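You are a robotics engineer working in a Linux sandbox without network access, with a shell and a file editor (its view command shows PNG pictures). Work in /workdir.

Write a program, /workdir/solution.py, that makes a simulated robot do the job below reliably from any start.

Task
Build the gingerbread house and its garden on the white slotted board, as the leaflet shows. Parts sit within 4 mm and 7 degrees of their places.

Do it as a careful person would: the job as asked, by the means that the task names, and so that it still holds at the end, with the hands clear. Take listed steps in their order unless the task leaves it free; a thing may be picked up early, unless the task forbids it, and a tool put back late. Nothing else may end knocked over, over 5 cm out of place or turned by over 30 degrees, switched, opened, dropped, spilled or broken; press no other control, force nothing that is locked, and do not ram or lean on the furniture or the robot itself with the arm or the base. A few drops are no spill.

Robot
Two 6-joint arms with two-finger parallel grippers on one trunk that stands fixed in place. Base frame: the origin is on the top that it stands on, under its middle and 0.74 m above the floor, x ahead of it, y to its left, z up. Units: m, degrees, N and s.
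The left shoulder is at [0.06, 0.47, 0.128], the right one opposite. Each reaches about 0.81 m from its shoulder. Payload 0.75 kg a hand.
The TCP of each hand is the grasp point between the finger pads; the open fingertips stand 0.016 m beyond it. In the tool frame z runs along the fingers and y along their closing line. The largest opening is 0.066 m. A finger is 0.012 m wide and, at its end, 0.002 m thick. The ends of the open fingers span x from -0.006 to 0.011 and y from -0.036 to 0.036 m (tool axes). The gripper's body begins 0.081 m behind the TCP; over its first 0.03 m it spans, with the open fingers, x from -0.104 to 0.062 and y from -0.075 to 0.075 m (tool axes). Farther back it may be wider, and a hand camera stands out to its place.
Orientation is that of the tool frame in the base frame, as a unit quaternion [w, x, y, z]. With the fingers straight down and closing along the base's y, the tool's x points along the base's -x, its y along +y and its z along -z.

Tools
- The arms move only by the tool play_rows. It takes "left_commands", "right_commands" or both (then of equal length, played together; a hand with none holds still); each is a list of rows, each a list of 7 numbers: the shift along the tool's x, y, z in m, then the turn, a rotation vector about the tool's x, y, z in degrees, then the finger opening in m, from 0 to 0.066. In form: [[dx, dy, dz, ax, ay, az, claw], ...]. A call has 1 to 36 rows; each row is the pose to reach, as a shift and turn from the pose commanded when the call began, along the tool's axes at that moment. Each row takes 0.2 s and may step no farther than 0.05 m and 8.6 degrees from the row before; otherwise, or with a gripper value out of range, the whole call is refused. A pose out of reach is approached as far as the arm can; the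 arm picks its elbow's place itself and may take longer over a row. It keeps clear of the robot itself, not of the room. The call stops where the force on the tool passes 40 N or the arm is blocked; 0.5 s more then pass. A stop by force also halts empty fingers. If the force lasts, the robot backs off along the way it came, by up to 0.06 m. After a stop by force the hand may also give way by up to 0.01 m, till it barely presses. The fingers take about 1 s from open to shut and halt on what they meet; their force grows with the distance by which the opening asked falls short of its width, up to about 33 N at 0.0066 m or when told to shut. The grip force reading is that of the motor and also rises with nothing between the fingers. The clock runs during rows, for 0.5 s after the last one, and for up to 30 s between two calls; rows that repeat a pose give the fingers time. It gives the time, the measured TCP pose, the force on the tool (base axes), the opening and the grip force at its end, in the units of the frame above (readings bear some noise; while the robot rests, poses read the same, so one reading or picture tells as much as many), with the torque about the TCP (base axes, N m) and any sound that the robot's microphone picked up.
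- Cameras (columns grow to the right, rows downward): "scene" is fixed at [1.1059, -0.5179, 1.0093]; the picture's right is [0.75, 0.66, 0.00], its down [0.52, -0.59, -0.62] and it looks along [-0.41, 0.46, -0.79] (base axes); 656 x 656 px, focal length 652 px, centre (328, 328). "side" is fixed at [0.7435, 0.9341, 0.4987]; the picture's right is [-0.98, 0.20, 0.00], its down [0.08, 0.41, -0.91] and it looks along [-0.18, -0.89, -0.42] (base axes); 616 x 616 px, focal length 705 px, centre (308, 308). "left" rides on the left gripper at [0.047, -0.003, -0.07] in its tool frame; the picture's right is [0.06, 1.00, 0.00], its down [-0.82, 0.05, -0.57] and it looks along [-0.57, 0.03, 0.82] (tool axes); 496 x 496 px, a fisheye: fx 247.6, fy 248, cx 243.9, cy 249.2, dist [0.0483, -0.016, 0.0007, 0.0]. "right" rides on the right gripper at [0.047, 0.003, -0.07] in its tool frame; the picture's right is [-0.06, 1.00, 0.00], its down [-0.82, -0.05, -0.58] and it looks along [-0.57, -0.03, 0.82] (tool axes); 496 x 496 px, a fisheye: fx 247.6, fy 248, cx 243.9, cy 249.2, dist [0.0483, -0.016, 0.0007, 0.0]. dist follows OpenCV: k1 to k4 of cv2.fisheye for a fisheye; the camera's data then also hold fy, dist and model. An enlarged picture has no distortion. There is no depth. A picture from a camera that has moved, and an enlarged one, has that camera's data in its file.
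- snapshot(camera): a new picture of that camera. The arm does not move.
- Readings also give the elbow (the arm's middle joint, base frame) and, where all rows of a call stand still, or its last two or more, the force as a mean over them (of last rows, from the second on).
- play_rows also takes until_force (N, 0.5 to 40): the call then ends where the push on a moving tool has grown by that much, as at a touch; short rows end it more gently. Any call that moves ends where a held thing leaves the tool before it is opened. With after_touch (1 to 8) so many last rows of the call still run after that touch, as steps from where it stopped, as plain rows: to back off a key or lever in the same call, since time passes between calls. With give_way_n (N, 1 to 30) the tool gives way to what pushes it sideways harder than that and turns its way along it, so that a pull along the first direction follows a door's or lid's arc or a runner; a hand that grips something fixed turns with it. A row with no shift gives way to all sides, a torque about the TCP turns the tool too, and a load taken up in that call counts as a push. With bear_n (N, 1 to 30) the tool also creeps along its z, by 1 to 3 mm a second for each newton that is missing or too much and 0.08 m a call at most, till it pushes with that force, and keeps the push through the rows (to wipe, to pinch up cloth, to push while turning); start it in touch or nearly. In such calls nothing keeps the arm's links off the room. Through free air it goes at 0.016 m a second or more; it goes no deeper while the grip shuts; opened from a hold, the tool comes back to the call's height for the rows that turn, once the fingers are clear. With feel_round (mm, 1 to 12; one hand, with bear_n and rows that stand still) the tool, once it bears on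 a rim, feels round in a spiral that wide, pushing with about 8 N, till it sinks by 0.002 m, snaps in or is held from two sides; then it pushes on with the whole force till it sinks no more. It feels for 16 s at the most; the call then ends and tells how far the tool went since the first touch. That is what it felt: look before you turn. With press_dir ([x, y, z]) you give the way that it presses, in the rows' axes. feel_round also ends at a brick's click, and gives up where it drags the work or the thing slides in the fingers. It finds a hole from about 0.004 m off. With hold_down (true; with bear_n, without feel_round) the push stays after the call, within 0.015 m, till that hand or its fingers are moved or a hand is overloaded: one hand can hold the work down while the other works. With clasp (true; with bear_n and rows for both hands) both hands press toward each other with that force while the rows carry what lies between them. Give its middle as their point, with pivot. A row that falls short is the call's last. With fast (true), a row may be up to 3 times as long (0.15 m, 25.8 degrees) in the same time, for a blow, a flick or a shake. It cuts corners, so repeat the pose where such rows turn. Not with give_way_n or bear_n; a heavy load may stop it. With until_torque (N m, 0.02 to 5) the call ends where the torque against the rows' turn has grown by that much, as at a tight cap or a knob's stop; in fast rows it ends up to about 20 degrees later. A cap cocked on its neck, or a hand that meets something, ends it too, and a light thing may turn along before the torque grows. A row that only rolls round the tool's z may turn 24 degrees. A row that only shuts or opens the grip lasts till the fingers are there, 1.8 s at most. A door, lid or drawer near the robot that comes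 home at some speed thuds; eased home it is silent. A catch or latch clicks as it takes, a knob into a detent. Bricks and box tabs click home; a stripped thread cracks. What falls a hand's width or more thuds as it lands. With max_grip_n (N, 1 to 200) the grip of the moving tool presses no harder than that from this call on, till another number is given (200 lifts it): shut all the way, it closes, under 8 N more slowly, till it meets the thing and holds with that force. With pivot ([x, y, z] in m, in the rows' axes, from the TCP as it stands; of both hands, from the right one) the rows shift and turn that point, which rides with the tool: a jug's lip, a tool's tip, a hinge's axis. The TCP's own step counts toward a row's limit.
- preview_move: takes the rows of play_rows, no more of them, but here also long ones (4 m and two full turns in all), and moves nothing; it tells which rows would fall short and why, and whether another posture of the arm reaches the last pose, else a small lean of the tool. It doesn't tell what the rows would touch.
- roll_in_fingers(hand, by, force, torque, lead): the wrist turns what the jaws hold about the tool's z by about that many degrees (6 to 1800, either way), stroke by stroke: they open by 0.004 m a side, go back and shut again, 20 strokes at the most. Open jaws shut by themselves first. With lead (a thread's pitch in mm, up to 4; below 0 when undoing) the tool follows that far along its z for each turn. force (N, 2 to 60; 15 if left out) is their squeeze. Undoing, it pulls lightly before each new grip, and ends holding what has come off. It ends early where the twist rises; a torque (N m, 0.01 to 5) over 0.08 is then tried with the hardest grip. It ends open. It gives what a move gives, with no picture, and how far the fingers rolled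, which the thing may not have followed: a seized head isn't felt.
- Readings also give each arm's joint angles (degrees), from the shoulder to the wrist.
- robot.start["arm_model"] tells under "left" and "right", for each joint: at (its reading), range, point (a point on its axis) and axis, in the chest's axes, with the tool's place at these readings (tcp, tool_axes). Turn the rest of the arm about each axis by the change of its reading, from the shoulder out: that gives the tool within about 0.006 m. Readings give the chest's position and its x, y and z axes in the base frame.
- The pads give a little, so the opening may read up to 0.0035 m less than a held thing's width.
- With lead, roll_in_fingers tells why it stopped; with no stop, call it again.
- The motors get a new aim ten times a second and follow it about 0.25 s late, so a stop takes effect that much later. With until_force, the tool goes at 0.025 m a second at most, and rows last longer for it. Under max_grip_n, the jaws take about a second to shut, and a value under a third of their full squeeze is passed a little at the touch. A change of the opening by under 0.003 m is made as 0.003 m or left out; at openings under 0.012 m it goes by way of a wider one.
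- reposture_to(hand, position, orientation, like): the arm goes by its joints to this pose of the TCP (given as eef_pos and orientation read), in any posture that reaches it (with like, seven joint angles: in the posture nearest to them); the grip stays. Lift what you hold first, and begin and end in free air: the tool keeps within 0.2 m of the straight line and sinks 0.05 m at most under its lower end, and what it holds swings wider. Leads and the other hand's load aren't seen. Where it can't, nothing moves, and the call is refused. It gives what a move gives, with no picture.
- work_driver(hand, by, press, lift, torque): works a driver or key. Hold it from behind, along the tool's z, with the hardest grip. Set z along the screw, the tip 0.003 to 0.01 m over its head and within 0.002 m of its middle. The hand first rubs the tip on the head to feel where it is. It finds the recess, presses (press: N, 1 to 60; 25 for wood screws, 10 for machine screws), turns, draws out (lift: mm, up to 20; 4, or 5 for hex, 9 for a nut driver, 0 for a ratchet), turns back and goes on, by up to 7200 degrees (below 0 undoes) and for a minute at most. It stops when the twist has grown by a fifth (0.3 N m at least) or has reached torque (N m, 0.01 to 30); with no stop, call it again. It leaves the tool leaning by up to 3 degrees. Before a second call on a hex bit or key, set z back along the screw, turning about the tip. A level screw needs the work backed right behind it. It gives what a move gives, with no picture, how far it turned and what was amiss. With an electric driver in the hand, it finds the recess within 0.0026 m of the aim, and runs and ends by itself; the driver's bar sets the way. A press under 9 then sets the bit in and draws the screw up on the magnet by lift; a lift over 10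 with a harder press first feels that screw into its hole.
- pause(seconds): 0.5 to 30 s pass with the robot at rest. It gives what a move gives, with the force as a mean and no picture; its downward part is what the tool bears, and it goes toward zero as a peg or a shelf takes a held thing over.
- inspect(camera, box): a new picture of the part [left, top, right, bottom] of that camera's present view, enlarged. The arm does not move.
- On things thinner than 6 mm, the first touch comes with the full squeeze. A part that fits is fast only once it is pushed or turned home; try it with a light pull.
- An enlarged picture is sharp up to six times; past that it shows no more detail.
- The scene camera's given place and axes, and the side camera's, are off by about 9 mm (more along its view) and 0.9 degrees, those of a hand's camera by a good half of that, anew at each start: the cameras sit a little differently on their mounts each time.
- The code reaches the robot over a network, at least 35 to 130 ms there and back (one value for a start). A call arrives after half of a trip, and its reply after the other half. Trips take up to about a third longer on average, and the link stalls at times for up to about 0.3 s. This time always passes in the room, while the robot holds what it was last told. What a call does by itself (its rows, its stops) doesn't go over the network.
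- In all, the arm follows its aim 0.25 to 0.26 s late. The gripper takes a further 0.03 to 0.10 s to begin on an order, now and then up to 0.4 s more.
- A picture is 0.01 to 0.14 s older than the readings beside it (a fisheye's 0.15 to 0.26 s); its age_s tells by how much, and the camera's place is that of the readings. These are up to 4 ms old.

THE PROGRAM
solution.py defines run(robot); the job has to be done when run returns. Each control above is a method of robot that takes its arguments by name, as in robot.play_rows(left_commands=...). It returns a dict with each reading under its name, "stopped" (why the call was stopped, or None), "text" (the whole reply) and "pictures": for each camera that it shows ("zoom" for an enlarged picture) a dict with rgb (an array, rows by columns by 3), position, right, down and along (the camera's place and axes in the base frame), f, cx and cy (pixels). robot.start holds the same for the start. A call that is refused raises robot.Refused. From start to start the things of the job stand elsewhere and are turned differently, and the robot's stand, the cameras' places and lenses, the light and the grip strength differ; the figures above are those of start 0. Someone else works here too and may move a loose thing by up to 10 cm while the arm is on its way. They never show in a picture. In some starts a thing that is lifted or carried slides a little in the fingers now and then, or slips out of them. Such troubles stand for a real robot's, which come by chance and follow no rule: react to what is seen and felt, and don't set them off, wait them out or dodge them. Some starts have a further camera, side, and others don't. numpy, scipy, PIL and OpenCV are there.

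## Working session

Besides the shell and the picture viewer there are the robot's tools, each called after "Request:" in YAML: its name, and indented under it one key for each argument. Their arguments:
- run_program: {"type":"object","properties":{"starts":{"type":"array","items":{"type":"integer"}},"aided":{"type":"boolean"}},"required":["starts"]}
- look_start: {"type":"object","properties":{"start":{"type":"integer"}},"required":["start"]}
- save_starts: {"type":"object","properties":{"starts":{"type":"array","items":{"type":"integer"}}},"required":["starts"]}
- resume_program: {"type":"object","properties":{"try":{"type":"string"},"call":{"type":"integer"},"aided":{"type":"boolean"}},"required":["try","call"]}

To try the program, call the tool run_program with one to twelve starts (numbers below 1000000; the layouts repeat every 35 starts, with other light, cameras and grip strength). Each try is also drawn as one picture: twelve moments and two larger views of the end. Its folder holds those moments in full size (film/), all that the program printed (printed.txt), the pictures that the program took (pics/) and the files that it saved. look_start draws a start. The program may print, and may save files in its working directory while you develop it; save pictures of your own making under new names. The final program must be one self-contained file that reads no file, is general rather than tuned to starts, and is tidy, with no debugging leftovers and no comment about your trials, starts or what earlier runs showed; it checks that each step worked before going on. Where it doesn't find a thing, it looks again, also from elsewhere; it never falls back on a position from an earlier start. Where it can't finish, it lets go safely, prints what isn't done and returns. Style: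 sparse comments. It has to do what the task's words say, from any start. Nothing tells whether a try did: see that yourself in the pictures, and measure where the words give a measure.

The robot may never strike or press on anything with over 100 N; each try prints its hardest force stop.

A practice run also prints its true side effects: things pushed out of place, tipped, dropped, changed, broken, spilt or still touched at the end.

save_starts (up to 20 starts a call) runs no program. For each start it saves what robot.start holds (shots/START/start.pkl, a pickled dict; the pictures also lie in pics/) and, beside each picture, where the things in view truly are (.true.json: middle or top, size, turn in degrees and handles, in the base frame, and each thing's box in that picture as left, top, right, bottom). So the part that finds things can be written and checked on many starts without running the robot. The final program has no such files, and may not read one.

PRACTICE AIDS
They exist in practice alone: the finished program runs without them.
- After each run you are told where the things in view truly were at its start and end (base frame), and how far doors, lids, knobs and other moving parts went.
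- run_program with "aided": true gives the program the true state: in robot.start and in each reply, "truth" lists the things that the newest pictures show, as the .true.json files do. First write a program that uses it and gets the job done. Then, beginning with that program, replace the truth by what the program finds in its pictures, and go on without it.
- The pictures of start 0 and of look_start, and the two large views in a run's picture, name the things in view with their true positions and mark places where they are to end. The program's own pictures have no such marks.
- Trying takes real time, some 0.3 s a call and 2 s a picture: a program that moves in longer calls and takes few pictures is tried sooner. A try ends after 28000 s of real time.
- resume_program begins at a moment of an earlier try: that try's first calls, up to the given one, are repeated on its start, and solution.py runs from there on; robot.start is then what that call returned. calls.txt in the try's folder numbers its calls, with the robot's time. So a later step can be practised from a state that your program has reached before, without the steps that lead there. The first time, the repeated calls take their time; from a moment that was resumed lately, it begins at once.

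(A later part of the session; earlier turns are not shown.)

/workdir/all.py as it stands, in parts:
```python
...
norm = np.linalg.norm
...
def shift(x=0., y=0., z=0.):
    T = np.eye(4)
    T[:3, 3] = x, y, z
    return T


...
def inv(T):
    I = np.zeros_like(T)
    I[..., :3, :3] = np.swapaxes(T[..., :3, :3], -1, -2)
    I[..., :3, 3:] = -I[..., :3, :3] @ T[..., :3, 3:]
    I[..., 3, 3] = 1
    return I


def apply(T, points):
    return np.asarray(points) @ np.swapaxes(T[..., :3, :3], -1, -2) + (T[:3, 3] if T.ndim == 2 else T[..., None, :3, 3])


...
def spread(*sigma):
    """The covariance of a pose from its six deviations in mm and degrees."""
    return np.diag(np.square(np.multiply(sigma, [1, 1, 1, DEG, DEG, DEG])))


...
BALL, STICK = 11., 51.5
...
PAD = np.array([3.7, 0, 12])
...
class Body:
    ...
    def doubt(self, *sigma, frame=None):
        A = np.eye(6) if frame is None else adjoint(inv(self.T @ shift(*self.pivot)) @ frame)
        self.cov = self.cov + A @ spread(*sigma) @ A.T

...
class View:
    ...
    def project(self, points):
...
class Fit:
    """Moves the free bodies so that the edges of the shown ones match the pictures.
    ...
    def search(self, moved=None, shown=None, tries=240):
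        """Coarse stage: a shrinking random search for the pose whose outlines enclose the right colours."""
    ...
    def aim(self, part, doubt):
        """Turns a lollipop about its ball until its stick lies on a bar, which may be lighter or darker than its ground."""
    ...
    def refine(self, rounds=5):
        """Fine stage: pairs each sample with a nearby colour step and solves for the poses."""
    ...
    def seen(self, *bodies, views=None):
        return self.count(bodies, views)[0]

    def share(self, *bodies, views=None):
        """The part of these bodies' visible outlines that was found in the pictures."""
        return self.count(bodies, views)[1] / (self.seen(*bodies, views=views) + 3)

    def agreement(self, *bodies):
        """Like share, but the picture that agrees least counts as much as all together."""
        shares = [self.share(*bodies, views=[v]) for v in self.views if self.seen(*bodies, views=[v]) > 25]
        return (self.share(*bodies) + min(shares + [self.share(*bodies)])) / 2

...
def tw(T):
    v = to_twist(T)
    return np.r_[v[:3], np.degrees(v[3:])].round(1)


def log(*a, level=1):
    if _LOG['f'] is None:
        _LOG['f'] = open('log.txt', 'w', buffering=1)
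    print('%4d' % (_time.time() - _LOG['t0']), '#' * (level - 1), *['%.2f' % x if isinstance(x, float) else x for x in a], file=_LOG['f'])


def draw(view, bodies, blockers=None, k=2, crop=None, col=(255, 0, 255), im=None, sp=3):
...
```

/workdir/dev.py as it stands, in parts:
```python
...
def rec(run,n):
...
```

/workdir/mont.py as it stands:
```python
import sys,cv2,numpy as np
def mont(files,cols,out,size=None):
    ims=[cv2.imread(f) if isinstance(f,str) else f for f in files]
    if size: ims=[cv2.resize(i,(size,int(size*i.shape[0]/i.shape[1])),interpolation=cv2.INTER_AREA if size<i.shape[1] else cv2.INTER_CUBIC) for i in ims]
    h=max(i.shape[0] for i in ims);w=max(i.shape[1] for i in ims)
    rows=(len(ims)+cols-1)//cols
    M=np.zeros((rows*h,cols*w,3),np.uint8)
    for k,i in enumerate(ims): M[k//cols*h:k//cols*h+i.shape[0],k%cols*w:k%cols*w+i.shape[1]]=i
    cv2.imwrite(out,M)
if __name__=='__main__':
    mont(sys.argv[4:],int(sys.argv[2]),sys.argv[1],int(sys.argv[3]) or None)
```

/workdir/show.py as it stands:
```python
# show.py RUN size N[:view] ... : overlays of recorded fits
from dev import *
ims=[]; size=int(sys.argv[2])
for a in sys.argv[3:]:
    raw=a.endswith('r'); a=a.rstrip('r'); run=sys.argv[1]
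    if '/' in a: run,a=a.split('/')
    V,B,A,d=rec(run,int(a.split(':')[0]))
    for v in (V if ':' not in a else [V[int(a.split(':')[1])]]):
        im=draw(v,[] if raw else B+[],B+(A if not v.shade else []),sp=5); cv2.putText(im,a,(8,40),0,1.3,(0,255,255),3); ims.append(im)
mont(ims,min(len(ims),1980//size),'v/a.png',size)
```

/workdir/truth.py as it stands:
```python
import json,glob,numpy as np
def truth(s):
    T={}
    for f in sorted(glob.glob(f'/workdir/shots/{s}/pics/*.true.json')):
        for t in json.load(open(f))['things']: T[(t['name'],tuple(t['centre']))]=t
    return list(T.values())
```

```bash
cd /workdir && cat src/b_vision.py
```

```text
# ---------------------------------------------------------------- vision

# Colour clusters: class, then mean and spread of log(R/G), log(B/G) and log brightness.
CLUSTERS = [
    (TEAL, -.26, -.24, 4.8, .06, .06, .4), (TEAL, -.25, -.3, 3.8, .09, .1, .45),
    (WHITE, .02, -.19, 5.35, .04, .08, .17), (WHITE, .07, -.31, 4.8, .045, .09, .4),
    (GINGER, .6, -1.17, 3.35, .09, .22, .3), (GINGER, .53, -.97, 4.4, .09, .19, .33), (GINGER, .44, -.75, 4.1, .08, .13, .55),
    (GREEN, -.38, -1.13, 3.5, .17, .24, .45), (GREEN, -.58, -1.0, 4.3, .14, .2, .4), (GREEN, -.18, -.75, 4.0, .11, .17, .55),
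    (RED, .9, -.72, 3.4, .11, .14, .5), (RED, 1.22, -.62, 4.15, .17, .18, .5),
    (PINK, .5, -.15, 5.15, .13, .06, .17), (PINK, .75, -.35, 4.5, .1, .14, .33), (BLUE, -.45, .17, 4.4, .18, .12, .5),
    (DARK, .4, -.55, 2.65, .18, .2, .3), (DARK, .1, -.28, 3.1, .12, .15, .5),
    (WOOD, .23, -.45, 4.75, .05, .07, .3), (WOOD, .21, -.52, 4.0, .07, .11, .4), (CREAM, .13, -.41, 4.85, .055, .05, .35)]


SWELL = .7


def lookup(image, u):
    flat = u.reshape(-1, 2).astype(np.float32)
    rows = -(-len(flat) // 1024)
    grid = np.resize(flat, (rows, 1024, 2))
    values = cv2.remap(image, grid, None, cv2.INTER_LINEAR, borderMode=cv2.BORDER_REPLICATE)
    return values.reshape(rows * 1024, -1)[:len(flat)].reshape(u.shape[:-1] + image.shape[2:])


def camera_pose(picture):
    T = shift(*np.array(picture['position']) * 1000)
    T[:3, :3] = Rotation.from_matrix(np.c_[picture['right'], picture['down'], picture['along']]).as_matrix()
    return T


class View:
    """A picture with its lens, the body that stands for its camera, and the parts of the robot that block it."""

    def __init__(self, picture, camera, shade=()):
        self.camera, self.shade = camera, list(shade)
        self.rgb = np.asarray(picture['rgb'], np.float32)
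        self.size = np.array(self.rgb.shape[1::-1])
        self.f = np.array([picture['f'], picture.get('fy', picture['f'])])
        self.c = np.array([picture['cx'], picture['cy']]) - .5
        self.dist = picture['dist'] if picture.get('model') == 'fisheye' else None
        self.tone = np.sqrt(cv2.GaussianBlur(self.rgb, (0, 0), .5) + 4) * 16
        self.maps = {}

    def project(self, points):
        p = apply(inv(self.camera.T), points)
        if self.dist is None:
            return p[..., :2] / np.maximum(p[..., 2:], 1e-3) * self.f + self.c
        r = norm(p[..., :2], axis=-1, keepdims=True) + 1e-9
        a = np.arctan2(r, p[..., 2:])
        a = np.minimum(a, 1.6)
        return p[..., :2] / r * a * np.polyval([*self.dist[::-1], 1], a * a) * self.f + self.c

    def rays(self, u):
        m = (np.asarray(u, float) - self.c) / self.f
        if self.dist is not None:
            a = r = norm(m, axis=-1, keepdims=True) + 1e-9
            for _ in range(5):
                a = r / np.polyval([*self.dist[::-1], 1], a * a)
            m = m / r * np.tan(np.minimum(a, 1.5))
        return unit(np.concatenate([m, np.ones_like(m[..., :1])], -1)) @ self.camera.T[:3, :3].T

    def on_plane(self, u, z):
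        eye, d = self.camera.T[:3, 3], self.rays(u)
        return eye + d * (z - eye[2]) / np.minimum(d[..., 2:], -1e-3)

    def inside(self, u, border=4):
        ok = np.all((u > border) & (u < self.size - 1 - border), -1)
        return ok if self.dist is None else ok & (norm((u - self.c) / self.f, axis=-1) < 1.07)

    def colour(self, colour, blur=0):
        """How much each pixel looks like this colour class."""
        if not self.maps:
            log = np.log(cv2.GaussianBlur(self.rgb, (0, 0), .6) + 6)
            r, g, b = cv2.split(log)
            features = r - g, b - g, (r + g + b) / 3
            like = np.zeros((len(COLOURS),) + r.shape, np.float32)
            for c, *numbers in CLUSTERS:
                d = 1 + sum(np.square((x - m) / s) for x, m, s in zip(features, numbers, numbers[3:])) / 5
                like[c] += 1 / (np.square(np.square(d)) * np.float32(np.prod(numbers[3:]) ** .5))
            total = like[:CREAM].sum(0) + 1e-3
            like[CREAM] /= like[CREAM] + total / 2
            like[:CREAM] /= total
            like[RED] += .7 * like[PINK]
            like[TEAL] += .6 * like[WHITE] * (g > np.log(253))
            like[ANY] = 1
            self.maps = {(c, 0): m for c, m in enumerate(like)}
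        if (colour, blur) not in self.maps:
            self.maps[colour, blur] = cv2.GaussianBlur(self.maps[colour, 0], (0, 0), blur)
        return self.maps[colour, blur]

    def freeze(self):
        self.camera, self.shade = self.camera.frozen(), [body.frozen() for body in self.shade]
        return self

    def shaded(self):
        u = np.stack(np.meshgrid(*[np.arange(2., n, 4) for n in self.size]), -1)
        points = self.camera.T[:3, 3] + self.rays(u).reshape(-1, 3) * max(self.camera.T[2, 3] * 1.3, 200)
        mask = self.hidden(points, []).reshape(u.shape[:2]).astype(np.uint8)
        return cv2.resize(mask, tuple(self.size), interpolation=cv2.INTER_NEAREST)

    def hidden(self, points, blockers, owner=None):
        eye = self.camera.T[:3, 3]
        ray = points - eye
        length = norm(ray, axis=1)
        out = np.zeros(len(points), bool)
        for body in blockers + self.shade:
            margin = 0 if body is owner else body.margin
            c = body.centre - eye
            along = np.clip(ray @ c / length, 0, length)
            near = np.flatnonzero(~out & (norm(ray * (along / length)[:, None] - c, axis=1) < body.shape.radius + margin))
            if len(near):
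                I = inv(body.T)
                out[near] = body.shape.entry(apply(I, points[near]), apply(I, eye), margin).max(1) >= 0
        return out

    def edges(self, body, blockers, spacing):
        """Visible edge samples in the body's frame: point, direction, outward, colour, is outline."""
        shape, T = body.shape, body.T
        eye = apply(inv(T), self.camera.T[:3, 3])
        e = shape.edges
        sight = unit(eye - e[:, :3])
        f1, f2 = np.sum(sight * e[:, 6:9], 1), np.sum(sight * e[:, 9:12], 1)
        rim = e[:, 13] > 0
        outline = np.where(rim, f1 > .15, (f1 > 0) != (f2 > 0))
        crease = (np.minimum(f1, f2) > .12) & (np.sum(e[:, 6:9] * e[:, 9:12], 1) < .8) & ~rim
        outward = np.where(rim[:, None], e[:, 9:12], unit(e[:, 6:9] + e[:, 9:12]))
        across = unit(np.cross(e[:, 3:6], sight))
        across *= np.sign(np.sum(across * outward, 1))[:, None]
        rounding = across - (e[:, 6:9] + e[:, 9:12]) / (1 + np.sum(e[:, 6:9] * e[:, 9:12], 1))[:, None]
        rows = np.c_[e[:, :3] + shape.bevel * rounding * (outline & ~rim)[:, None], e[:, 3:6], outward, e[:, 12], outline, e[:, 14],
                     unit(e[:, 6:9] + e[:, 9:12] * ~rim[:, None]) * (.25 + shape.bevel * outline[:, None])]
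        rows = rows[outline | crease]
        if shape.ball:
            centre, radius, colour = shape.ball
            rows[:, 9] = ANY
            axis, d = unit(eye - centre), norm(eye - centre)
            a = unit(np.cross(axis, [.3, .5, .8]))
            ring = np.array([np.cos(t) * a + np.sin(t) * np.cross(axis, a) for t in np.arange(48) * np.pi / 24])
            out = ring * np.sqrt(max(1 - (radius / d) ** 2, 0)) + axis * radius / d
            rows = np.vstack([rows, np.c_[centre + radius * out, np.cross(axis, ring), out,
                                          np.tile([colour, 1, radius * np.pi / 24], (48, 1)), out * .5]])
        p = apply(T, rows[:, :3])
        u = self.project(p)
        pixels = norm(self.project(p + rows[:, 3:6] @ T[:3, :3].T * .1) - u, axis=1) * 10 * rows[:, 11]
        keep = self.inside(u) & ((np.arange(len(u)) * .618034) % 1 < pixels / spacing)
        rows = rows[keep]
        return rows[~self.hidden(apply(T, rows[:, :3] + rows[:, 12:15]), blockers, body), :11]


class Fit:
    """Moves the free bodies so that the edges of the shown ones match the pictures.

    free maps each body to the covariance of its pose about its pivot.
    """

    def __init__(self, views, shown, free, blockers, spacing=4.):
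        self.views, self.shown, self.blockers, self.spacing = views, shown, blockers, spacing
        self.free = list(free)
        self.start, self.turned = [body.rel for body in free], [np.eye(4) for _ in free]
        self.root = np.zeros((6 * len(free),) * 2)
        for i, cov in enumerate(free.values()):
            values, axes = np.linalg.eigh(cov)
            self.root[6 * i:6 * i + 6, 6 * i:6 * i + 6] = axes * np.sqrt(np.maximum(values, 0))
        self.root = self.root[:, norm(self.root, axis=0) > 1e-5]
        self.x = np.zeros(self.root.shape[1])
        self.cov = np.eye(len(self.x))
        self.tally = {}
        self.sample()

    def sample(self):
        self.sets = [(view, body, rows) for view in self.views for body in self.shown
                     for rows in [view.edges(body, self.blockers, self.spacing)] if len(rows)]

    def set(self, x, chosen=slice(None)):
        self.x = self.x.copy()
        self.x[chosen] = x
        for body, rel, v, turned in zip(self.free, self.start, (self.root @ self.x).reshape(-1, 6), self.turned):
            body.rel = rel @ about(body.pivot, from_twist(v)) @ turned

    def linear(self):
        """Pixels, outward normals, pixel Jacobians and pixels per mm of all samples."""
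        out = []
        for view, body, rows in self.sets:
            T = body.T
            p = apply(T, rows[:, :3])
            u = view.project(p[:, None] + np.r_[np.zeros((1, 3)), np.eye(3) * .05])
            u, dp = u[:, 0], (u[:, 1:] - u[:, :1]).transpose(0, 2, 1) * 20
            t = unit(np.einsum('nij,nj->ni', dp, rows[:, 3:6] @ T[:3, :3].T))
            n = t[:, ::-1] * [1, -1]
            n *= np.where(np.einsum('ni,nij,nj->n', n, dp, rows[:, 6:9] @ T[:3, :3].T) < 0, -1, 1)[:, None]
            J = np.zeros((len(p), 2, len(self.root)))
            for i, node in enumerate(self.free):
                sign = (node in body.line()) - (node in view.camera.line())
                if sign:
                    N = node.T
                    d = dp @ N[:3, :3] * sign
                    J[..., 6 * i:6 * i + 3] = d
                    J[..., 6 * i + 3:6 * i + 6] = np.cross((apply(inv(N), p) - node.pivot)[:, None], d)
            out.append((u, n, J @ self.root, norm(dp, axis=(1, 2)) / 1.41))
        return [np.concatenate(part) for part in zip(*out)]

    def groups(self, shown):
        """Indices of the outline samples of each view and colour."""
        found, first = {}, 0
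        for view, body, rows in self.sets:
            for colour in np.unique(rows[:, 9]).astype(int) if body in shown else ():
                index = first + np.flatnonzero((rows[:, 9] == colour) & (rows[:, 10] > 0))
                found[view, colour] = np.r_[found.get((view, colour), index[:0]), index]
            first += len(rows)
        return {key: index for key, index in found.items() if len(index)}

    def search(self, moved=None, shown=None, tries=240):
        """Coarse stage: a shrinking random search for the pose whose outlines enclose the right colours."""
        rng = np.random.default_rng(len(self.x))
        chosen = np.flatnonzero(np.abs(self.root[np.repeat([b in (moved or self.free) for b in self.free], 6)]).sum(0))
        block = np.ix_(chosen, chosen)
        mean, cov, one = self.x[chosen], self.cov[block], np.eye(len(chosen))
        for stage in range(15):
            if stage % 4 == 0:
                if stage:
                    self.set(mean, chosen)
                    self.sample()
                base, groups = mean, self.groups(shown or self.shown)
                if not groups:
                    return self
                u, n, J, _ = self.linear()
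                stride = 1 + sum(map(len, groups.values())) // 260
                groups, J = {key: index[::stride] for key, index in groups.items()}, J[..., chosen]
                Jn = np.einsum('ni,nid->nd', n, J)[np.concatenate(list(groups.values()))]
            width = np.sqrt(np.mean(np.sum(Jn @ cov * Jn, 1)))
            if width < (.7 if stage else 1.5):
                break
            blur = int(2 ** np.clip(np.round(np.log2(width * .3)), 0, 3))
            x = mean + rng.standard_normal((tries, len(mean))) @ np.linalg.cholesky(cov + 1e-9 * one).T
            x[0] = mean
            score = -.4 * np.sum(x * x, 1)
            for (view, colour), index in groups.items():
                w = u[index] + np.einsum('nid,kd->kni', J[index], x - base, optimize=True)
                image, d = view.colour(colour, blur), n[index] * blur * 1.6
                score += (lookup(image, w - d) - lookup(image, w + d)).sum(1) * stride
            best = x[np.argsort(-score)[:tries // 10]]
            weights = np.linspace(1, .1, len(best))
            step = best - mean
            mean = np.average(best, 0, weights)
            cov = .25 * cov + .6 * np.cov(best.T, aweights=weights).reshape(cov.shape) + .1 * step.T @ step / len(best)
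        if stage:
            self.set(mean, chosen)
            self.cov[block] = np.linalg.inv(np.linalg.inv(9 * cov + 1e-9 * one) + one)
            self.sample()
        return self

    def aim(self, part, doubt):
        """Turns a lollipop about its ball until its stick lies on a bar, which may be lighter or darker than its ground."""
        a, b = np.meshgrid(*[np.arange(-.5, .5, .018)] * 2)
        turns = about((0, 0, STICK), turn(0, a.ravel()) @ turn(1, b.ravel()))
        poses, ball = part.T @ turns, apply(part.T, (0, 0, STICK))
        axis = apply(poses, np.outer(np.linspace(2.5, STICK - BALL, 14), UP))
        score = -2 * (a * a + b * b).ravel() / doubt ** 2
        for view in self.views:
            eye = view.camera.T[:3, 3]
            sight = unit(axis - eye)
            side = unit(np.cross(sight, poses[:, None, :3, 2]))
            onward = np.cross(sight[:, :1], side[:, :1])

            def step(points, way):
                u = view.project(points[:, :, None] + way[:, :, None] * [[1.5], [3.6]])
                change = norm(np.diff(lookup(view.tone, u), axis=2)[:, :, 0], axis=-1)
                return change / (change + 12)

            seen = view.inside(view.project(axis)) & (norm(np.cross(sight, ball - eye), axis=-1) > BALL + 1)
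            seen[seen] = ~view.hidden(axis[seen], [body for body in self.blockers if body is not part])
            bar = np.minimum(step(axis, side), step(axis, -side)) - .3
            bar[:, :1] += 3 * (step(axis[:, :1], onward) - .4)
            score += np.sum(bar * seen, 1)
        log('   aim', score.max(), np.degrees([a.ravel()[score.argmax()], b.ravel()[score.argmax()]]), level=2)  #D
        i = self.free.index(part)
        self.turned[i] = self.turned[i] @ turns[score.argmax()]
        self.set(self.x)
        self.sample()

    def refine(self, rounds=5):
        """Fine stage: pairs each sample with a nearby colour step and solves for the poses."""
        reach = np.arange(-7, 8.)
        for k in range(rounds):
            if not self.sets:
                return self
            if k == 2:
                self.sample()
                if not self.sets:
                    return self
            u, n, J, scale = self.linear()
            J = np.einsum('ni,nid->nd', n, J)
            w = u[:, None] + reach[:, None] * n[:, None]
            side = (n[:, ::-1] * [1, -1])[:, None]
            profile, first = np.zeros(w.shape[:2] + (3,), np.float32), 0
            for view, _, rows in self.sets:
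                i = slice(first, first + len(rows))
                profile[i] = sum(lookup(view.tone, w[i] + s * side[i]) for s in (-1, 0, 1)) / 3
                first += len(rows)
            slope = norm(profile[:, 2:] - profile[:, :-2], axis=2)
            a, b, c = slope[:, :-2], slope[:, 1:-1], slope[:, 2:]
            offset = reach[2:-2] + np.clip(.5 * (a - c) / np.minimum(a - 2 * b + c, -1e-6), -.5, .5)
            strength = np.where((b > a) & (b >= c) & (b > 7), b / (b + 25), 0)
            outline = np.zeros(len(u), bool)
            for (view, colour), index in self.groups(self.shown).items():
                like = lookup(view.colour(colour), w[index])
                strength[index] *= np.clip(.45 + like[:, :-4] - .7 * like[:, 4:], .12, 1.2)
                outline[index] = True
            noise = np.hypot(.45, .15 * scale) * np.where(outline, 1, 1.6)
            width = np.hypot(noise * 1.6, np.sqrt(np.sum(J @ self.cov * J, 1)) + 2 * .4 ** k)
            merit = strength / (1 + (offset / width[:, None]) ** 2) ** 1.5
            pick = merit.argmax(1)
            r, sure = offset[np.arange(len(u)), pick], strength[np.arange(len(u)), pick]
            # Blur swells or shrinks each outline a little, so that its size tells little about its distance.
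            owner = np.repeat(np.arange(len(self.sets)), [len(rows) for _, _, rows in self.sets])
            J = np.c_[J, SWELL * np.eye(len(self.sets))[owner] * outline[:, None]]
            x = start = np.r_[self.x, np.zeros(len(self.sets))]
            for j in range(4):
                miss = (r - J @ (x - start)) / np.hypot(noise * 1.5, width * .5 ** j)
                weight = np.minimum(sure * 2, 1) / (1 + miss ** 2) ** 2 / noise ** 2 * self.spacing / 12
                information = J.T * weight @ J + np.eye(len(x))
                x = np.linalg.solve(information, J.T * weight @ (r + J @ start))
            hit = (sure > .1) & (np.abs(r - J @ (x - start)) < 2 * noise)
            self.cov = np.linalg.inv(information)[:len(self.x), :len(self.x)]
            self.set(x[:len(self.x)])
        self.tally, first = {}, 0
        for view, body, rows in self.sets:
            i = slice(first, first + len(rows))
            self.tally[view, body] = np.sum(np.c_[outline, hit & outline, hit * np.minimum(sure * 3, 1) - .3][i], 0)
            first += len(rows)
        self.residual = u, n, r, hit  #D
        return self

    def count(self, bodies, views=None):
        """The outline samples in view, those of them that were found, and the support by all edges."""
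        return sum((self.tally.get((view, body), 0) for view in views or self.views for body in bodies), np.zeros(3))

    def seen(self, *bodies, views=None):
        return self.count(bodies, views)[0]

    def share(self, *bodies, views=None):
        """The part of these bodies' visible outlines that was found in the pictures."""
        return self.count(bodies, views)[1] / (self.seen(*bodies, views=views) + 3)

    def agreement(self, *bodies):
        """Like share, but the picture that agrees least counts as much as all together."""
        shares = [self.share(*bodies, views=[v]) for v in self.views if self.seen(*bodies, views=[v]) > 25]
        return (self.share(*bodies) + min(shares + [self.share(*bodies)])) / 2

    def covariance(self, body):
        root = self.root[6 * self.free.index(body):][:6]
        return root @ self.cov @ root.T

    def undo(self):
        for body, rel in zip(self.free, self.start):
            body.rel = rel
```

```bash
cd /workdir && cat dev.py | head -120; cat src/z_debug.txt | head -80; python3 - <<'E'
import re,glob
import numpy as np
rows=[]
for f in sorted(glob.glob('runs/02[5-9]_*/log.txt')+glob.glob('runs/030_*/log.txt')):
    for l in open(f):
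        m=re.search(r'observe (\w+) share.*\| (\w+ lollipop) ([\d.]+)/(\d+).* rec (\d+)',l)
        if m: rows.append((f.split('/')[1],m[1],m[2],float(m[3]),int(m[4]),int(m[5])))
a=np.array([r[3] for r in rows if r[1]=='hs'])
print(len(a),np.percentile(a,[1,2,5,10,25,50]))
for r in rows:
    if r[3]<.68: print(r)
E
```

```text
import os
os.environ['OMP_NUM_THREADS']=os.environ['OPENBLAS_NUM_THREADS']='1'
import glob,json,pickle,time,sys
_src=''.join(open(f).read() for f in sorted(glob.glob('/workdir/src/[a-y]_*.py')))+open('/workdir/src/z_debug.txt').read()
open('/workdir/all.py','w').write(_src)
exec(compile(_src,'/workdir/all.py','exec'))
_LOG['f']=sys.stdout; _LOG['save']=False
from mont import mont
from truth import truth
def load(f):
    p=json.load(open(f[:-4]+'.json')); p['rgb']=cv2.imread(f)[...,::-1].copy(); return p
def start(s): return pickle.load(open(f'/workdir/shots/{s}/start.pkl','rb'))
def true_world(s):
    T=truth(s); b=[t for t in T if 'board' in t['name']][0]
    board=Body('board',at(b['centre'][0]*1e3,b['centre'][1]*1e3,0,b['yaw'])); B=[board]
    for rack,(k1,k2) in (('house rack',('door','ridge')),('garden rack',('notched tree','pointed tree'))):
        P=[np.array([t for t in T if k in t['name']][0]['centre'][:2])*1e3 for k in (k1,k2)]
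        Q=[dict(RACK_SEATS[rack])[k][:2,3] for k in (k1,k2)]
        yaw=np.arctan2(*(P[1]-P[0])[::-1])-np.arctan2(*(Q[1]-Q[0])[::-1]); R=turn(2,yaw)
        c=(P[0]+P[1])/2-R[:2,:2]@(Q[0]+Q[1])/2
        r=Body(rack,shift(*c)@R); B.append(r)
        B+=[Body(k,r.T@S,r) for k,S in RACK_SEATS[rack] if k in TAB]
    return B
def rpose(r,h):
    q=r[h+'_orientation']; T=shift(*np.array(r[h+'_eef_pos'])*1e3); T[:3,:3]=Rotation.from_quat([*q[1:],q[0]]).as_matrix(); return T
_s=start(0); camera_pose_rel=inv(rpose(_s,'right'))@camera_pose(_s['pictures']['right'])
def rec(run,n):
    d=pickle.load(open(glob.glob(f'/workdir/runs/{run}*/rec%03d.pkl'%n)[0],'rb')); V=[]
    for v in d['views']:
        p=dict(rgb=cv2.imdecode(v['jpg'],1)[...,::-1],f=v['f'][0],fy=v['f'][1],cx=v['c'][0]+.5,cy=v['c'][1]+.5,dist=v['dist'],model='fisheye' if v['dist'] is not None else None)
        S=[Body('arm',T,None,(FINGERS+PALM+LINKS)[i]) for T,i,m in v.get('shade',())]
        for b,x in zip(S,v.get('shade',())): b.margin=x[2]
        if 'shade' not in v and v['dist'] is not None: S=[Body('arm',v['T']@inv(camera_pose_rel)@shift(y=s*33),None,f) for s,f in zip((1,-1),FINGERS)]
        V.append(View(p,Body('camera',v['T']),S))
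    B=[Body(k,T) for k,T in d['things']]; A=[]
    for T,w,*_ in d['arms'].values():
        A+=[Body('finger',T@shift(y=s*w/2),None,f) for s,f in zip((1,-1),FINGERS)]+[Body('palm',T,None,p) for p in PALM[1:]]
    return V,B,A,d


import pickle, time as _time, traceback, sys
np.set_printoptions(precision=2, suppress=True, linewidth=250)
_LOG = {'f': None, 'n': 0, 't0': _time.time(), 'robot': None, 'save': True}


def tw(T):
    v = to_twist(T)
    return np.r_[v[:3], np.degrees(v[3:])].round(1)


def log(*a, level=1):
    if _LOG['f'] is None:
        _LOG['f'] = open('log.txt', 'w', buffering=1)
    print('%4d' % (_time.time() - _LOG['t0']), '#' * (level - 1), *['%.2f' % x if isinstance(x, float) else x for x in a], file=_LOG['f'])


def draw(view, bodies, blockers=None, k=2, crop=None, col=(255, 0, 255), im=None, sp=3):
    if im is None:
        im = cv2.resize(view.rgb[..., ::-1].astype(np.uint8), None, fx=k, fy=k, interpolation=cv2.INTER_CUBIC)
    for b in bodies:
        r = view.edges(b, bodies if blockers is None else blockers, sp / k * 2)
        for u, o in zip(view.project(apply(b.T, r[:, :3])), r[:, 10]):
            cv2.circle(im, tuple(np.round(((u + .5) * k - .5) * 16).astype(int)), 14, col if o else (255, 255, 0), -1, cv2.LINE_AA, 4)
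    if crop is not None:
        im = im[crop[1] * k:crop[3] * k, crop[0] * k:crop[2] * k]
    return im


def record(world, views, fit=None):
    """Saves the state of the world with these views."""
    if not _LOG['save']:
        return
    _LOG['n'] += 1
    arms = {n: (a.tool.T, a.width, a.q, a.error.copy()) for n, a in world.arms.items()}
    V = [dict(jpg=cv2.imencode('.png', v.rgb[..., ::-1].astype(np.uint8))[1], f=v.f, c=v.c, dist=v.dist, T=v.camera.T, shade=[(b.T, (FINGERS + PALM + LINKS).index(b.shape), b.margin) for b in v.shade]) for v in views]
    pickle.dump(dict(views=V, things=[(b.kind, b.T) for b in world.things], parents=[world.things.index(b.parent) if b.parent in world.things else -1 for b in world.things], arms=arms), open('rec%03d.pkl' % _LOG['n'], 'wb'))
    return _LOG['n']


class Counter:
    """Counts the calls, as calls.txt does."""

    def __init__(self, robot, n=0):
        self.robot, self.start, self.Refused, self.n = robot, robot.start, robot.Refused, n

    def __getattr__(self, name):
        def call(**k):
            self.n += 1
            return getattr(self.robot, name)(**k)
        return call


class _P(pickle.Pickler):
    def persistent_id(self, o):
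        if isinstance(o, Counter): return ('robot', 0)
        if isinstance(o, Shape): return ('shape', (list(SHAPES.values()) + FINGERS + PALM + LINKS).index(o))
        if isinstance(o, type) and o.__name__ in ('Body', 'Arm', 'View'): return ('class', o.__name__)


def checkpoint(job, name):
    if not _LOG['save']:
        return
    import os
    while os.path.exists('cp_%s.pkl' % name): name += 'b'
    log('CHECKPOINT', name, 'call', job.robot.n, 'cpu %d' % _time.process_time(), 'robot t', max(a.reply.get('t', 0) for a in job.arms.values()))
    job.whole.maps = {}
    state = dict(job.__dict__); whole = state.pop('whole')
    state['lens'] = dict(f=whole.f[0], cx=whole.c[0] + .5, cy=whole.c[1] + .5, size=whole.size)
    replies = {a: a.reply for a in job.arms.values()}
    for a in replies: a.reply = {k: v for k, v in a.reply.items() if k != 'pictures'}
    _P(open('cp_%s.pkl' % name, 'wb')).dump((job.robot.n, state))


class Abort(Exception):
    pass


def troubled(job, action, trouble):
374 [0.4546 0.5292 0.68   0.75   0.82   0.87  ]
('025_start214', 'hs', 'red lollipop', 0.63, 62, 58)
('025_start241', 'hs', 'blue lollipop', 0.65, 113, 77)
('025_start242', 'hs', 'red lollipop', 0.6, 87, 13)
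('025_start244', 'h', 'green lollipop', 0.17, 61, 12)
('027_start217', 'hs', 'green lollipop', 0.61, 169, 104)
('027_start277', 'shhsss', 'green lollipop', 0.29, 21, 76)
('027_start277', 'hs', 'blue lollipop', 0.64, 152, 83)
('029_start220', 'shhsss', 'blue lollipop', 0.12, 86, 15)
('029_start220', 'shhsss', 'red lollipop', 0.27, 123, 16)
('029_start220', 'shhsss', 'green lollipop', 0.33, 123, 17)
('030_start224', 'hs', 'red lollipop', 0.56, 56, 89)
('030_start226', 'hs', 'red lollipop', 0.63, 102, 14)
('030_start227', 'hs', 'green lollipop', 0.61, 90, 14)
('030_start232', 'h', 'blue lollipop', 0.57, 64, 9)
('030_start233', 'hs', 'blue lollipop', 0.56, 108, 94)
('030_start233', 'hs', 'blue lollipop', 0.44, 110, 95)
('030_start233', 'hs', 'blue lollipop', 0.41, 121, 96)
('030_start233', 'hs', 'blue lollipop', 0.41, 106, 98)
('030_start233', 'hs', 'blue lollipop', 0.46, 116, 99)
('030_start233', 'hs', 'blue lollipop', 0.48, 116, 100)
('030_start233', 'hs', 'blue lollipop', 0.52, 107, 101)
('030_start233', 'hs', 'blue lollipop', 0.5, 111, 102)
('030_start233', 'hs', 'blue lollipop', 0.54, 111, 103)
('030_start233', 'hs', 'blue lollipop', 0.07, 130, 108)
```

```bash
cd /workdir && sed -n 120,200p dev.py; grep -n "def restore" -A25 dev.py; sed -n 925,960p runs/030_start233/log.txt | cut -c1-200; python3 show.py 030_start233 700 94:0 94:1 2>&1 | tail -3
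```

```text
1740 #    aim 2.81 [ 0.23 -1.83]
1740    observe h share 0.91 675 | blue lollipop 0.88/47 [ 1.9  0.1 -0.4  0.5 -2.3  0.1] rec 93
1742 ## LAG left -13.333 24.844 83.387 11.913 89.39 -146.406 -11.896 24.177 89.925 11.074 81.646 -146.479 -11.648 23.791 89.811 11.415 81.551 -146.796 -11.799 24.125 90.093 11.152 81.351 -146.383 1.43
1742 #   follow 6 dq [ 0.1  -0.05  0.17  0.08 -0.29  0.1 ] way [ 1  1  1  1 -1 -1] dp [ 0.27  0.88 -0.51] F [1.1, -1.1, 1.7]
1743    gripped 18.90 33.30 [-0.5 -1.   1.5  0.1 -0.1  0. ]
1745 ## LAG left -11.806 24.28 90.044 11.303 81.453 -146.435 -11.802 21.766 86.725 11.168 87.143 -145.144 -11.58 19.939 85.888 11.273 87.238 -144.977 -11.838 21.664 86.769 11.262 87.121 -145.443 0.0 2
1745 #   follow 6 dq [-0.04 -0.1   0.04  0.09 -0.02 -0.3 ] way [ 1 -1 -1 -1  1  1] dp [-0.04  0.07  0.58] F [2.3, -0.1, -3.2]
1745 #   route 4 2.00
1752 ## LAG left -11.838 21.664 86.769 11.262 87.121 -145.443 -55.922 34.71 61.149 18.522 88.783 -103.728 -55.699 34.252 60.961 18.736 88.631 -104.0 -55.908 34.138 62.315 18.741 88.045 -103.616 0.77 1
1752 #   follow 32 dq [ 0.01 -0.57  1.17  0.22 -0.74  0.11] way [ 1  1  1 -1 -1 -1] dp [-0.36  1.96 -0.7 ] F [-0.1, -1.8, 2.7]
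1754 ## LAG left -55.908 34.138 62.315 18.741 88.045 -103.616 -55.916 35.408 64.171 18.596 85.286 -104.997 -55.698 35.101 63.879 18.72 85.242 -105.293 -55.823 35.427 64.381 18.645 85.238 -104.684 0.0 
1754 #   follow 5 dq [ 0.09  0.02  0.21  0.05 -0.05  0.31] way [ 1  1  1 -1 -1 -1] dp [ 0.35  1.21 -1.15] F [0.2, -0.6, 3.6]
1759 #    aim 10.67 [-2.86  1.26]
1759    observe hs share 0.87 1628 | blue lollipop 0.56/108 [-3.7 -3.4 -2.9 -2.8  0.3  0. ] rec 94
1763 ## LAG left -55.823 35.427 64.381 18.645 85.238 -104.684 -55.963 34.296 68.443 18.216 79.845 -106.718 -56.349 33.991 68.126 18.581 79.796 -107.069 -56.053 34.373 68.43 18.199 79.794 -106.978 0.10
1763 #   follow 7 dq [-0.09  0.08 -0.01 -0.02 -0.05 -0.26] way [-1  1  1  1 -1 -1] dp [-0.55 -0.72 -0.64] F [0.3, -0.2, 2.3]
1763    above [0. 0.] [ 0.85  0.42 16.36] [ 0.1 -0.   0.1]
1765 #   follow 6 dq [-0.13  0.14 -0.43  0.06  0.28 -0.18] way [-1  1  1  1 -1 -1] dp [-0.16 -1.38  1.06] F [-0.2, -1.2, 4.7]
1765    touched [0.73 1.2  9.06] [-0.2, -1.2, 4.7]
1767 #   follow 5 dq [-0.27 -0.95 -0.69  0.69  0.6  -0.1 ] way [-1  1  1  1 -1 -1] dp [ 1.43 -2.15 12.72] F [-1.2, 1.4, 16.1]
1767    pressed -4 [-0.68  4.37  8.77] [-1.2, 1.4, 16.1]
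1772 #   follow 18 dq [-0.15 -0.47  0.17 -0.07 -0.09  0.14] way [ 1 -1  1 -1 -1  1] dp [-1.26 -0.97  3.18] F [4.6, -9.9, -1.2]
1776 #   follow 8 dq [-0.36 -0.99 -0.45  0.93  0.41 -0.31] way [-1  1  1  1 -1 -1] dp [ 1.21 -1.97 12.14] F [-0.3, 1.5, 15.1]
1776    wiggled [-1.19  3.54  8.2 ] [-0.3, 1.5, 15.1]
1778 #   follow 1 dq [ 0.    0.08 -0.18 -0.02  0.11 -0.06] way [0 0 0 0 0 0] dp [ 0.2  -0.29  0.2 ] F [2.3, -1.4, 1.5]
1779 ## LAG left -56.315 34.522 69.951 19.361 77.286 -108.22 -56.319 33.738 68.26 19.176 79.602 -107.328 -56.402 31.722 67.241 19.301 79.695 -107.139 -56.379 33.64 68.479 19.193 79.27 -107.314 0.0 0.7
1779 #   follow 4 dq [-0.06 -0.1   0.22  0.02 -0.33  0.01] way [ 0 -1 -1 -1  1  1] dp [-0.28 -0.58 -0.27] F [0.5, -2.1, -4.2]
1781 ## LAG left -56.379 33.64 68.479 19.193 79.27 -107.314 -55.967 33.548 66.432 18.066 82.446 -105.785 -55.748 31.556 65.382 18.183 82.591 -105.598 -56.095 33.414 66.452 18.27 82.415 -105.897 0.412 
1781 #   follow 4 dq [-0.13 -0.13  0.02  0.2  -0.03 -0.11] way [ 1 -1 -1 -1  1  1] dp [-0.24 -0.48  1.31] F [-0.7, 0.7, -3.1]
1784 #    aim 7.98 [-2.86 -2.86]
1786 #    aim 8.50 [-1.83 -4.93]
1789 #    aim 8.53 [ 0.23 -8.02]
1789    observe hs share 0.84 1633 ground 0.86 wider 1 1 3 | blue lollipop 0.44/110 [ 0.7 -3.5 -0.  -3.6 -1.8  0.2] rec 95
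1789    display 3.53 57.00 0.32
1790 #   route 2 2.00
1796 ## LAG left -56.095 33.414 66.452 18.27 82.415 -105.897 -55.301 24.043 60.893 15.969 86.585 -71.814 -55.043 22.195 59.803 16.007 86.638 -71.611 -55.41 23.946 61.017 16.039 86.695 -72.164 0.793 9.
```

```bash
cd /workdir && cat show.py; grep -n "def restore" -A25 src/z_debug.txt; python3 - <<'E'
from dev import *
V,B,A,d=rec('030_start233',94)
p=[b for b in B if b.kind=='blue lollipop'][0]
ims=[]
for v in V:
    u=v.project(p.centre); h=90 if v.dist is not None else 200
    x0,y0=np.clip((u-h).astype(int),0,v.size-2*h)
    im=draw(v,[p],B+A,k=4 if v.dist is not None else 2,crop=(x0,y0,x0+2*h,y0+2*h),sp=8)
    ims.append(cv2.resize(im,(700,700)))
cv2.imwrite('v/a.png',np.hstack(ims))
E
```

```text
# show.py RUN size N[:view] ... : overlays of recorded fits
from dev import *
ims=[]; size=int(sys.argv[2])
for a in sys.argv[3:]:
    raw=a.endswith('r'); a=a.rstrip('r'); run=sys.argv[1]
    if '/' in a: run,a=a.split('/')
    V,B,A,d=rec(run,int(a.split(':')[0]))
    for v in (V if ':' not in a else [V[int(a.split(':')[1])]]):
        im=draw(v,[] if raw else B+[],B+(A if not v.shade else []),sp=5); cv2.putText(im,a,(8,40),0,1.3,(0,255,255),3); ims.append(im)
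mont(ims,min(len(ims),1980//size),'v/a.png',size)
88:def restore(robot, path):
89-    class U(pickle.Unpickler):
90-        def persistent_load(self, i):
91-            return robot if i[0] == 'robot' else globals()[i[1]] if i[0] == 'class' else (list(SHAPES.values()) + FINGERS + PALM + LINKS)[i[1]]
92-    robot.n, state = U(open(path, 'rb')).load()
93-    job = Job.__new__(Job); lens = state.pop('lens'); job.__dict__.update(state)
94-    job.whole = View(dict(rgb=np.zeros((*lens['size'][::-1], 3)), **lens), job.scene)
95-    return job
```

View /workdir/v/a.png

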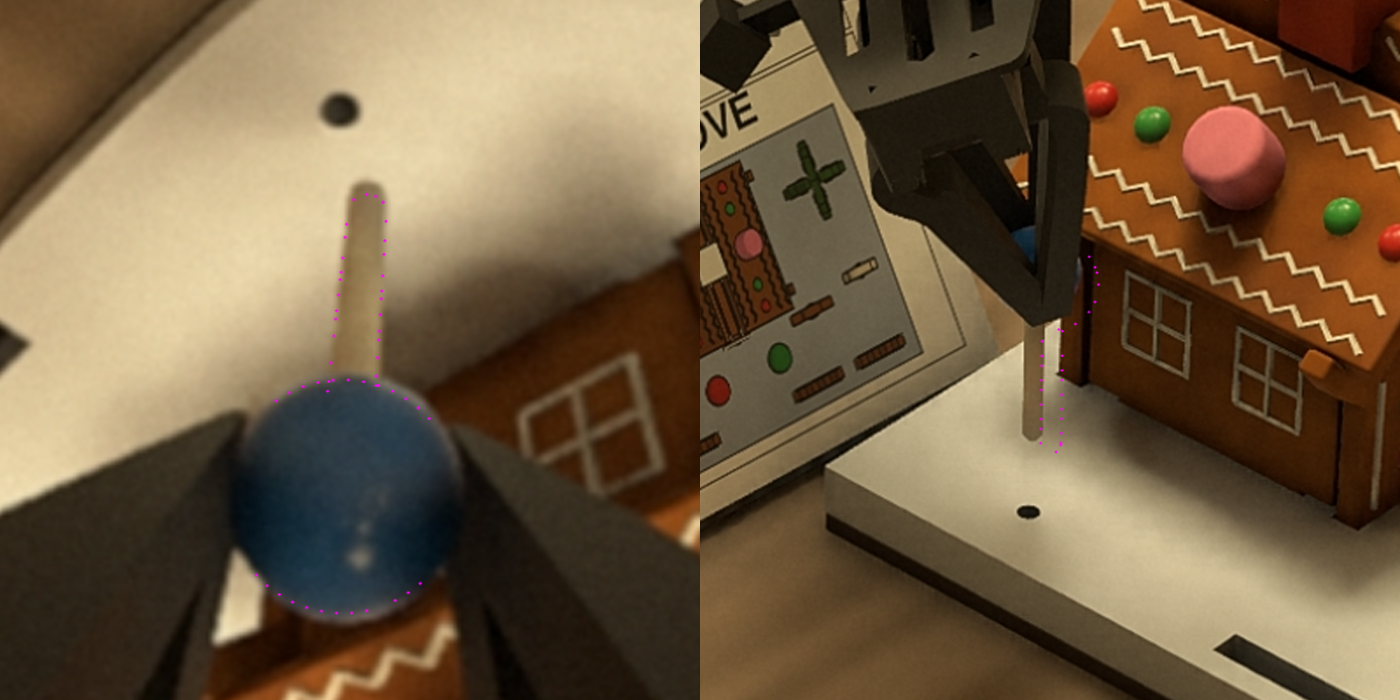

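```bash
cd /workdir && cat > t59.py <<'E'
from dev import *
for run,n,kind in [('030_start233',94,'blue lollipop'),('030_start233',95,'blue lollipop'),('030_start224',89,'red lollipop'),('030_start226',14,'red lollipop'),('030_start227',14,'green lollipop'),('027_start217',104,'green lollipop'),('027_start277',83,'blue lollipop'),('025_start214',58,'red lollipop'),('025_start241',77,'blue lollipop'),('025_start242',13,'red lollipop')]:
    V,B,A,d=rec(run,n)
    p=[b for b in B if b.kind==kind][0]
    tool=min(d['arms'].values(),key=lambda a:norm(a[0][:3,3]-p.centre))[0]
    T0=p.T
    for k in (1,5,20):
        p.T=T0; p.cov=np.zeros((6,6)); p.doubt(1.5,.2,1.5,3,5,3,frame=tool@shift(*PAD))
        fit=Fit(V,[p],{p:(p.cov+spread(.2,.2,.2,.2,.2,.2))*k},B)
        fit.search([p],[p]); fit.aim(p,.25*k**.3); fit.refine()
        print(run,n,k,'%.2f'%fit.agreement(p),[ '%.2f/%d'%(fit.share(p,views=[v]),fit.seen(p,views=[v])) for v in V],tw(inv(T0)@p.T),apply(inv(tool)@p.T,(0,0,STICK))-PAD)
E
python3 t59.py | grep -v aim
```

```text
030_start233 94 1 0.50 ['0.78/52', '0.40/55'] [ 1.1  0.3 -0.6  0.6 -2.   0.4] [-2.33  0.08  1.4 ]
030_start233 94 5 0.49 ['0.76/52', '0.39/56'] [ 1.1  0.3 -0.9  0.7 -2.3  1.4] [-2.52  0.14  1.73]
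030_start233 94 20 0.49 ['0.78/51', '0.39/54'] [-0.3 -0.1 -0.8  0.2 -0.5  1.2] [-2.37  0.13  1.57]
030_start233 95 1 0.47 ['0.80/53', '0.35/57'] [ 0.  -0.  -0.1  0.  -0.2  0.3] [-2.74  0.02  1.17]
030_start233 95 5 0.47 ['0.80/53', '0.35/57'] [-0.  -0.  -0.1  0.  -0.2  0.3] [-2.74  0.02  1.17]
030_start233 95 20 0.47 ['0.82/53', '0.35/59'] [-0.1  0.  -0.   0.1  0.1  1.1] [-2.68  0.05  1.04]
030_start224 89 1 0.58 ['0.90/28', '0.45/28'] [ 0.1 -0.1  0.  -0.1 -0.2 -0.2] [-0.22 -0.04 -2.36]
030_start224 89 5 0.46 ['0.91/29', '0.33/42'] [ 5.5 -8.3  1.  -9.4 -6.1  1.6] [-0.21 -0.04 -2.36]
030_start224 89 20 0.39 ['0.88/30', '0.25/48'] [  9.5 -13.    2.5 -15.2 -10.1   5.2] [-0.29 -0.09 -2.31]
030_start226 14 1 0.59 ['0.95/57', '0.44/47'] [ 2.3  2.1 -0.2  1.8 -2.   0.6] [-1.71  0.7  51.42]
030_start226 14 5 0.59 ['0.92/59', '0.45/44'] [-0.2 -0.1 -0.3 -0.6  0.9  3.6] [-1.78  0.73 51.55]
030_start226 14 20 0.62 ['0.92/57', '0.49/46'] [-0.9 -0.7 -0.8 -2.3  2.9  3.2] [-2.23  0.8  53.08]
030_start227 14 1 0.54 ['0.46/53', '0.76/39'] [-1.   0.4 -0.   0.4  1.2 -0.3] [-0.93  0.36  0.88]
030_start227 14 5 0.52 ['0.44/54', '0.75/41'] [-3.3 -2.1  0.1 -2.4  3.7 -1.4] [-0.93  0.38  0.88]
030_start227 14 20 0.55 ['0.48/51', '0.77/32'] [-3.1 -2.1  0.1 -2.7  3.2 -9.3] [-0.94  0.21  0.84]
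027_start217 104 1 0.78 ['0.91/71', '0.74/99'] [-4.3  1.2  0.   1.1  4.1 -0.4] [-1.02  1.08 44.95]
027_start217 104 5 0.58 ['0.86/70', '0.50/99'] [ 0.1 -0.   0.  -0.1 -0.5 -1.1] [-1.3   1.05 45.14]
027_start217 104 20 0.59 ['0.86/70', '0.51/99'] [ 0.2 -0.   0.1 -0.1 -0.6 -1.1] [-1.33  1.04 45.16]
027_start277 83 1 0.65 ['0.87/50', '0.60/101'] [ 0.  -0.   0.   0.  -0.1  1. ] [-0.72 -0.02 48.42]
027_start277 83 5 0.65 ['0.85/50', '0.60/102'] [ 0.  -0.  -0.  -0.  -0.   0.4] [-0.71 -0.04 48.44]
027_start277 83 20 0.65 ['0.85/50', '0.60/102'] [ 0.  -0.  -0.  -0.1 -0.  -0.9] [-0.71 -0.04 48.44]
025_start214 58 1 0.77 ['0.89/34', '0.54/25'] [-0.   0.  -0.1 -0.   0.1  0. ] [-1.41 -0.09  1.21]
025_start214 58 5 0.77 ['0.89/34', '0.54/25'] [-0.   0.  -0.2 -0.   0.1  0.1] [-1.46 -0.11  1.28]
025_start214 58 20 0.79 ['0.89/35', '0.56/24'] [-0.  -0.  -0.2 -0.1  0.1 -0.1] [-1.43 -0.12  1.24]
025_start241 77 1 0.69 ['0.84/48', '0.63/65'] [-0.  -0.  -0.1 -0.  -0.   0. ] [-1.18 -0.06 -1.83]
025_start241 77 5 0.67 ['0.90/48', '0.59/66'] [-0.1  0.1  0.3  0.3 -0.   0.2] [-1.43  0.1  -2.19]
025_start241 77 20 0.62 ['0.80/47', '0.57/66'] [ 0.  -0.1 -0.2 -0.2 -0.1  1.2] [-1.19 -0.13 -1.72]
025_start242 13 1 0.66 ['0.71/59', '0.62/29'] [ 0.2 -0.1 -0.5 -0.1  1.  -0.1] [1.41 0.12 3.12]
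025_start242 13 5 0.68 ['0.69/59', '0.66/29'] [ 0.2 -0.1 -0.6 -0.1  1.1 -0.6] [1.36 0.16 3.22]
025_start242 13 20 0.67 ['0.73/59', '0.62/29'] [ 0.2 -0.2 -0.6 -0.2  1.  -2.7] [1.34 0.15 3.2 ]
```

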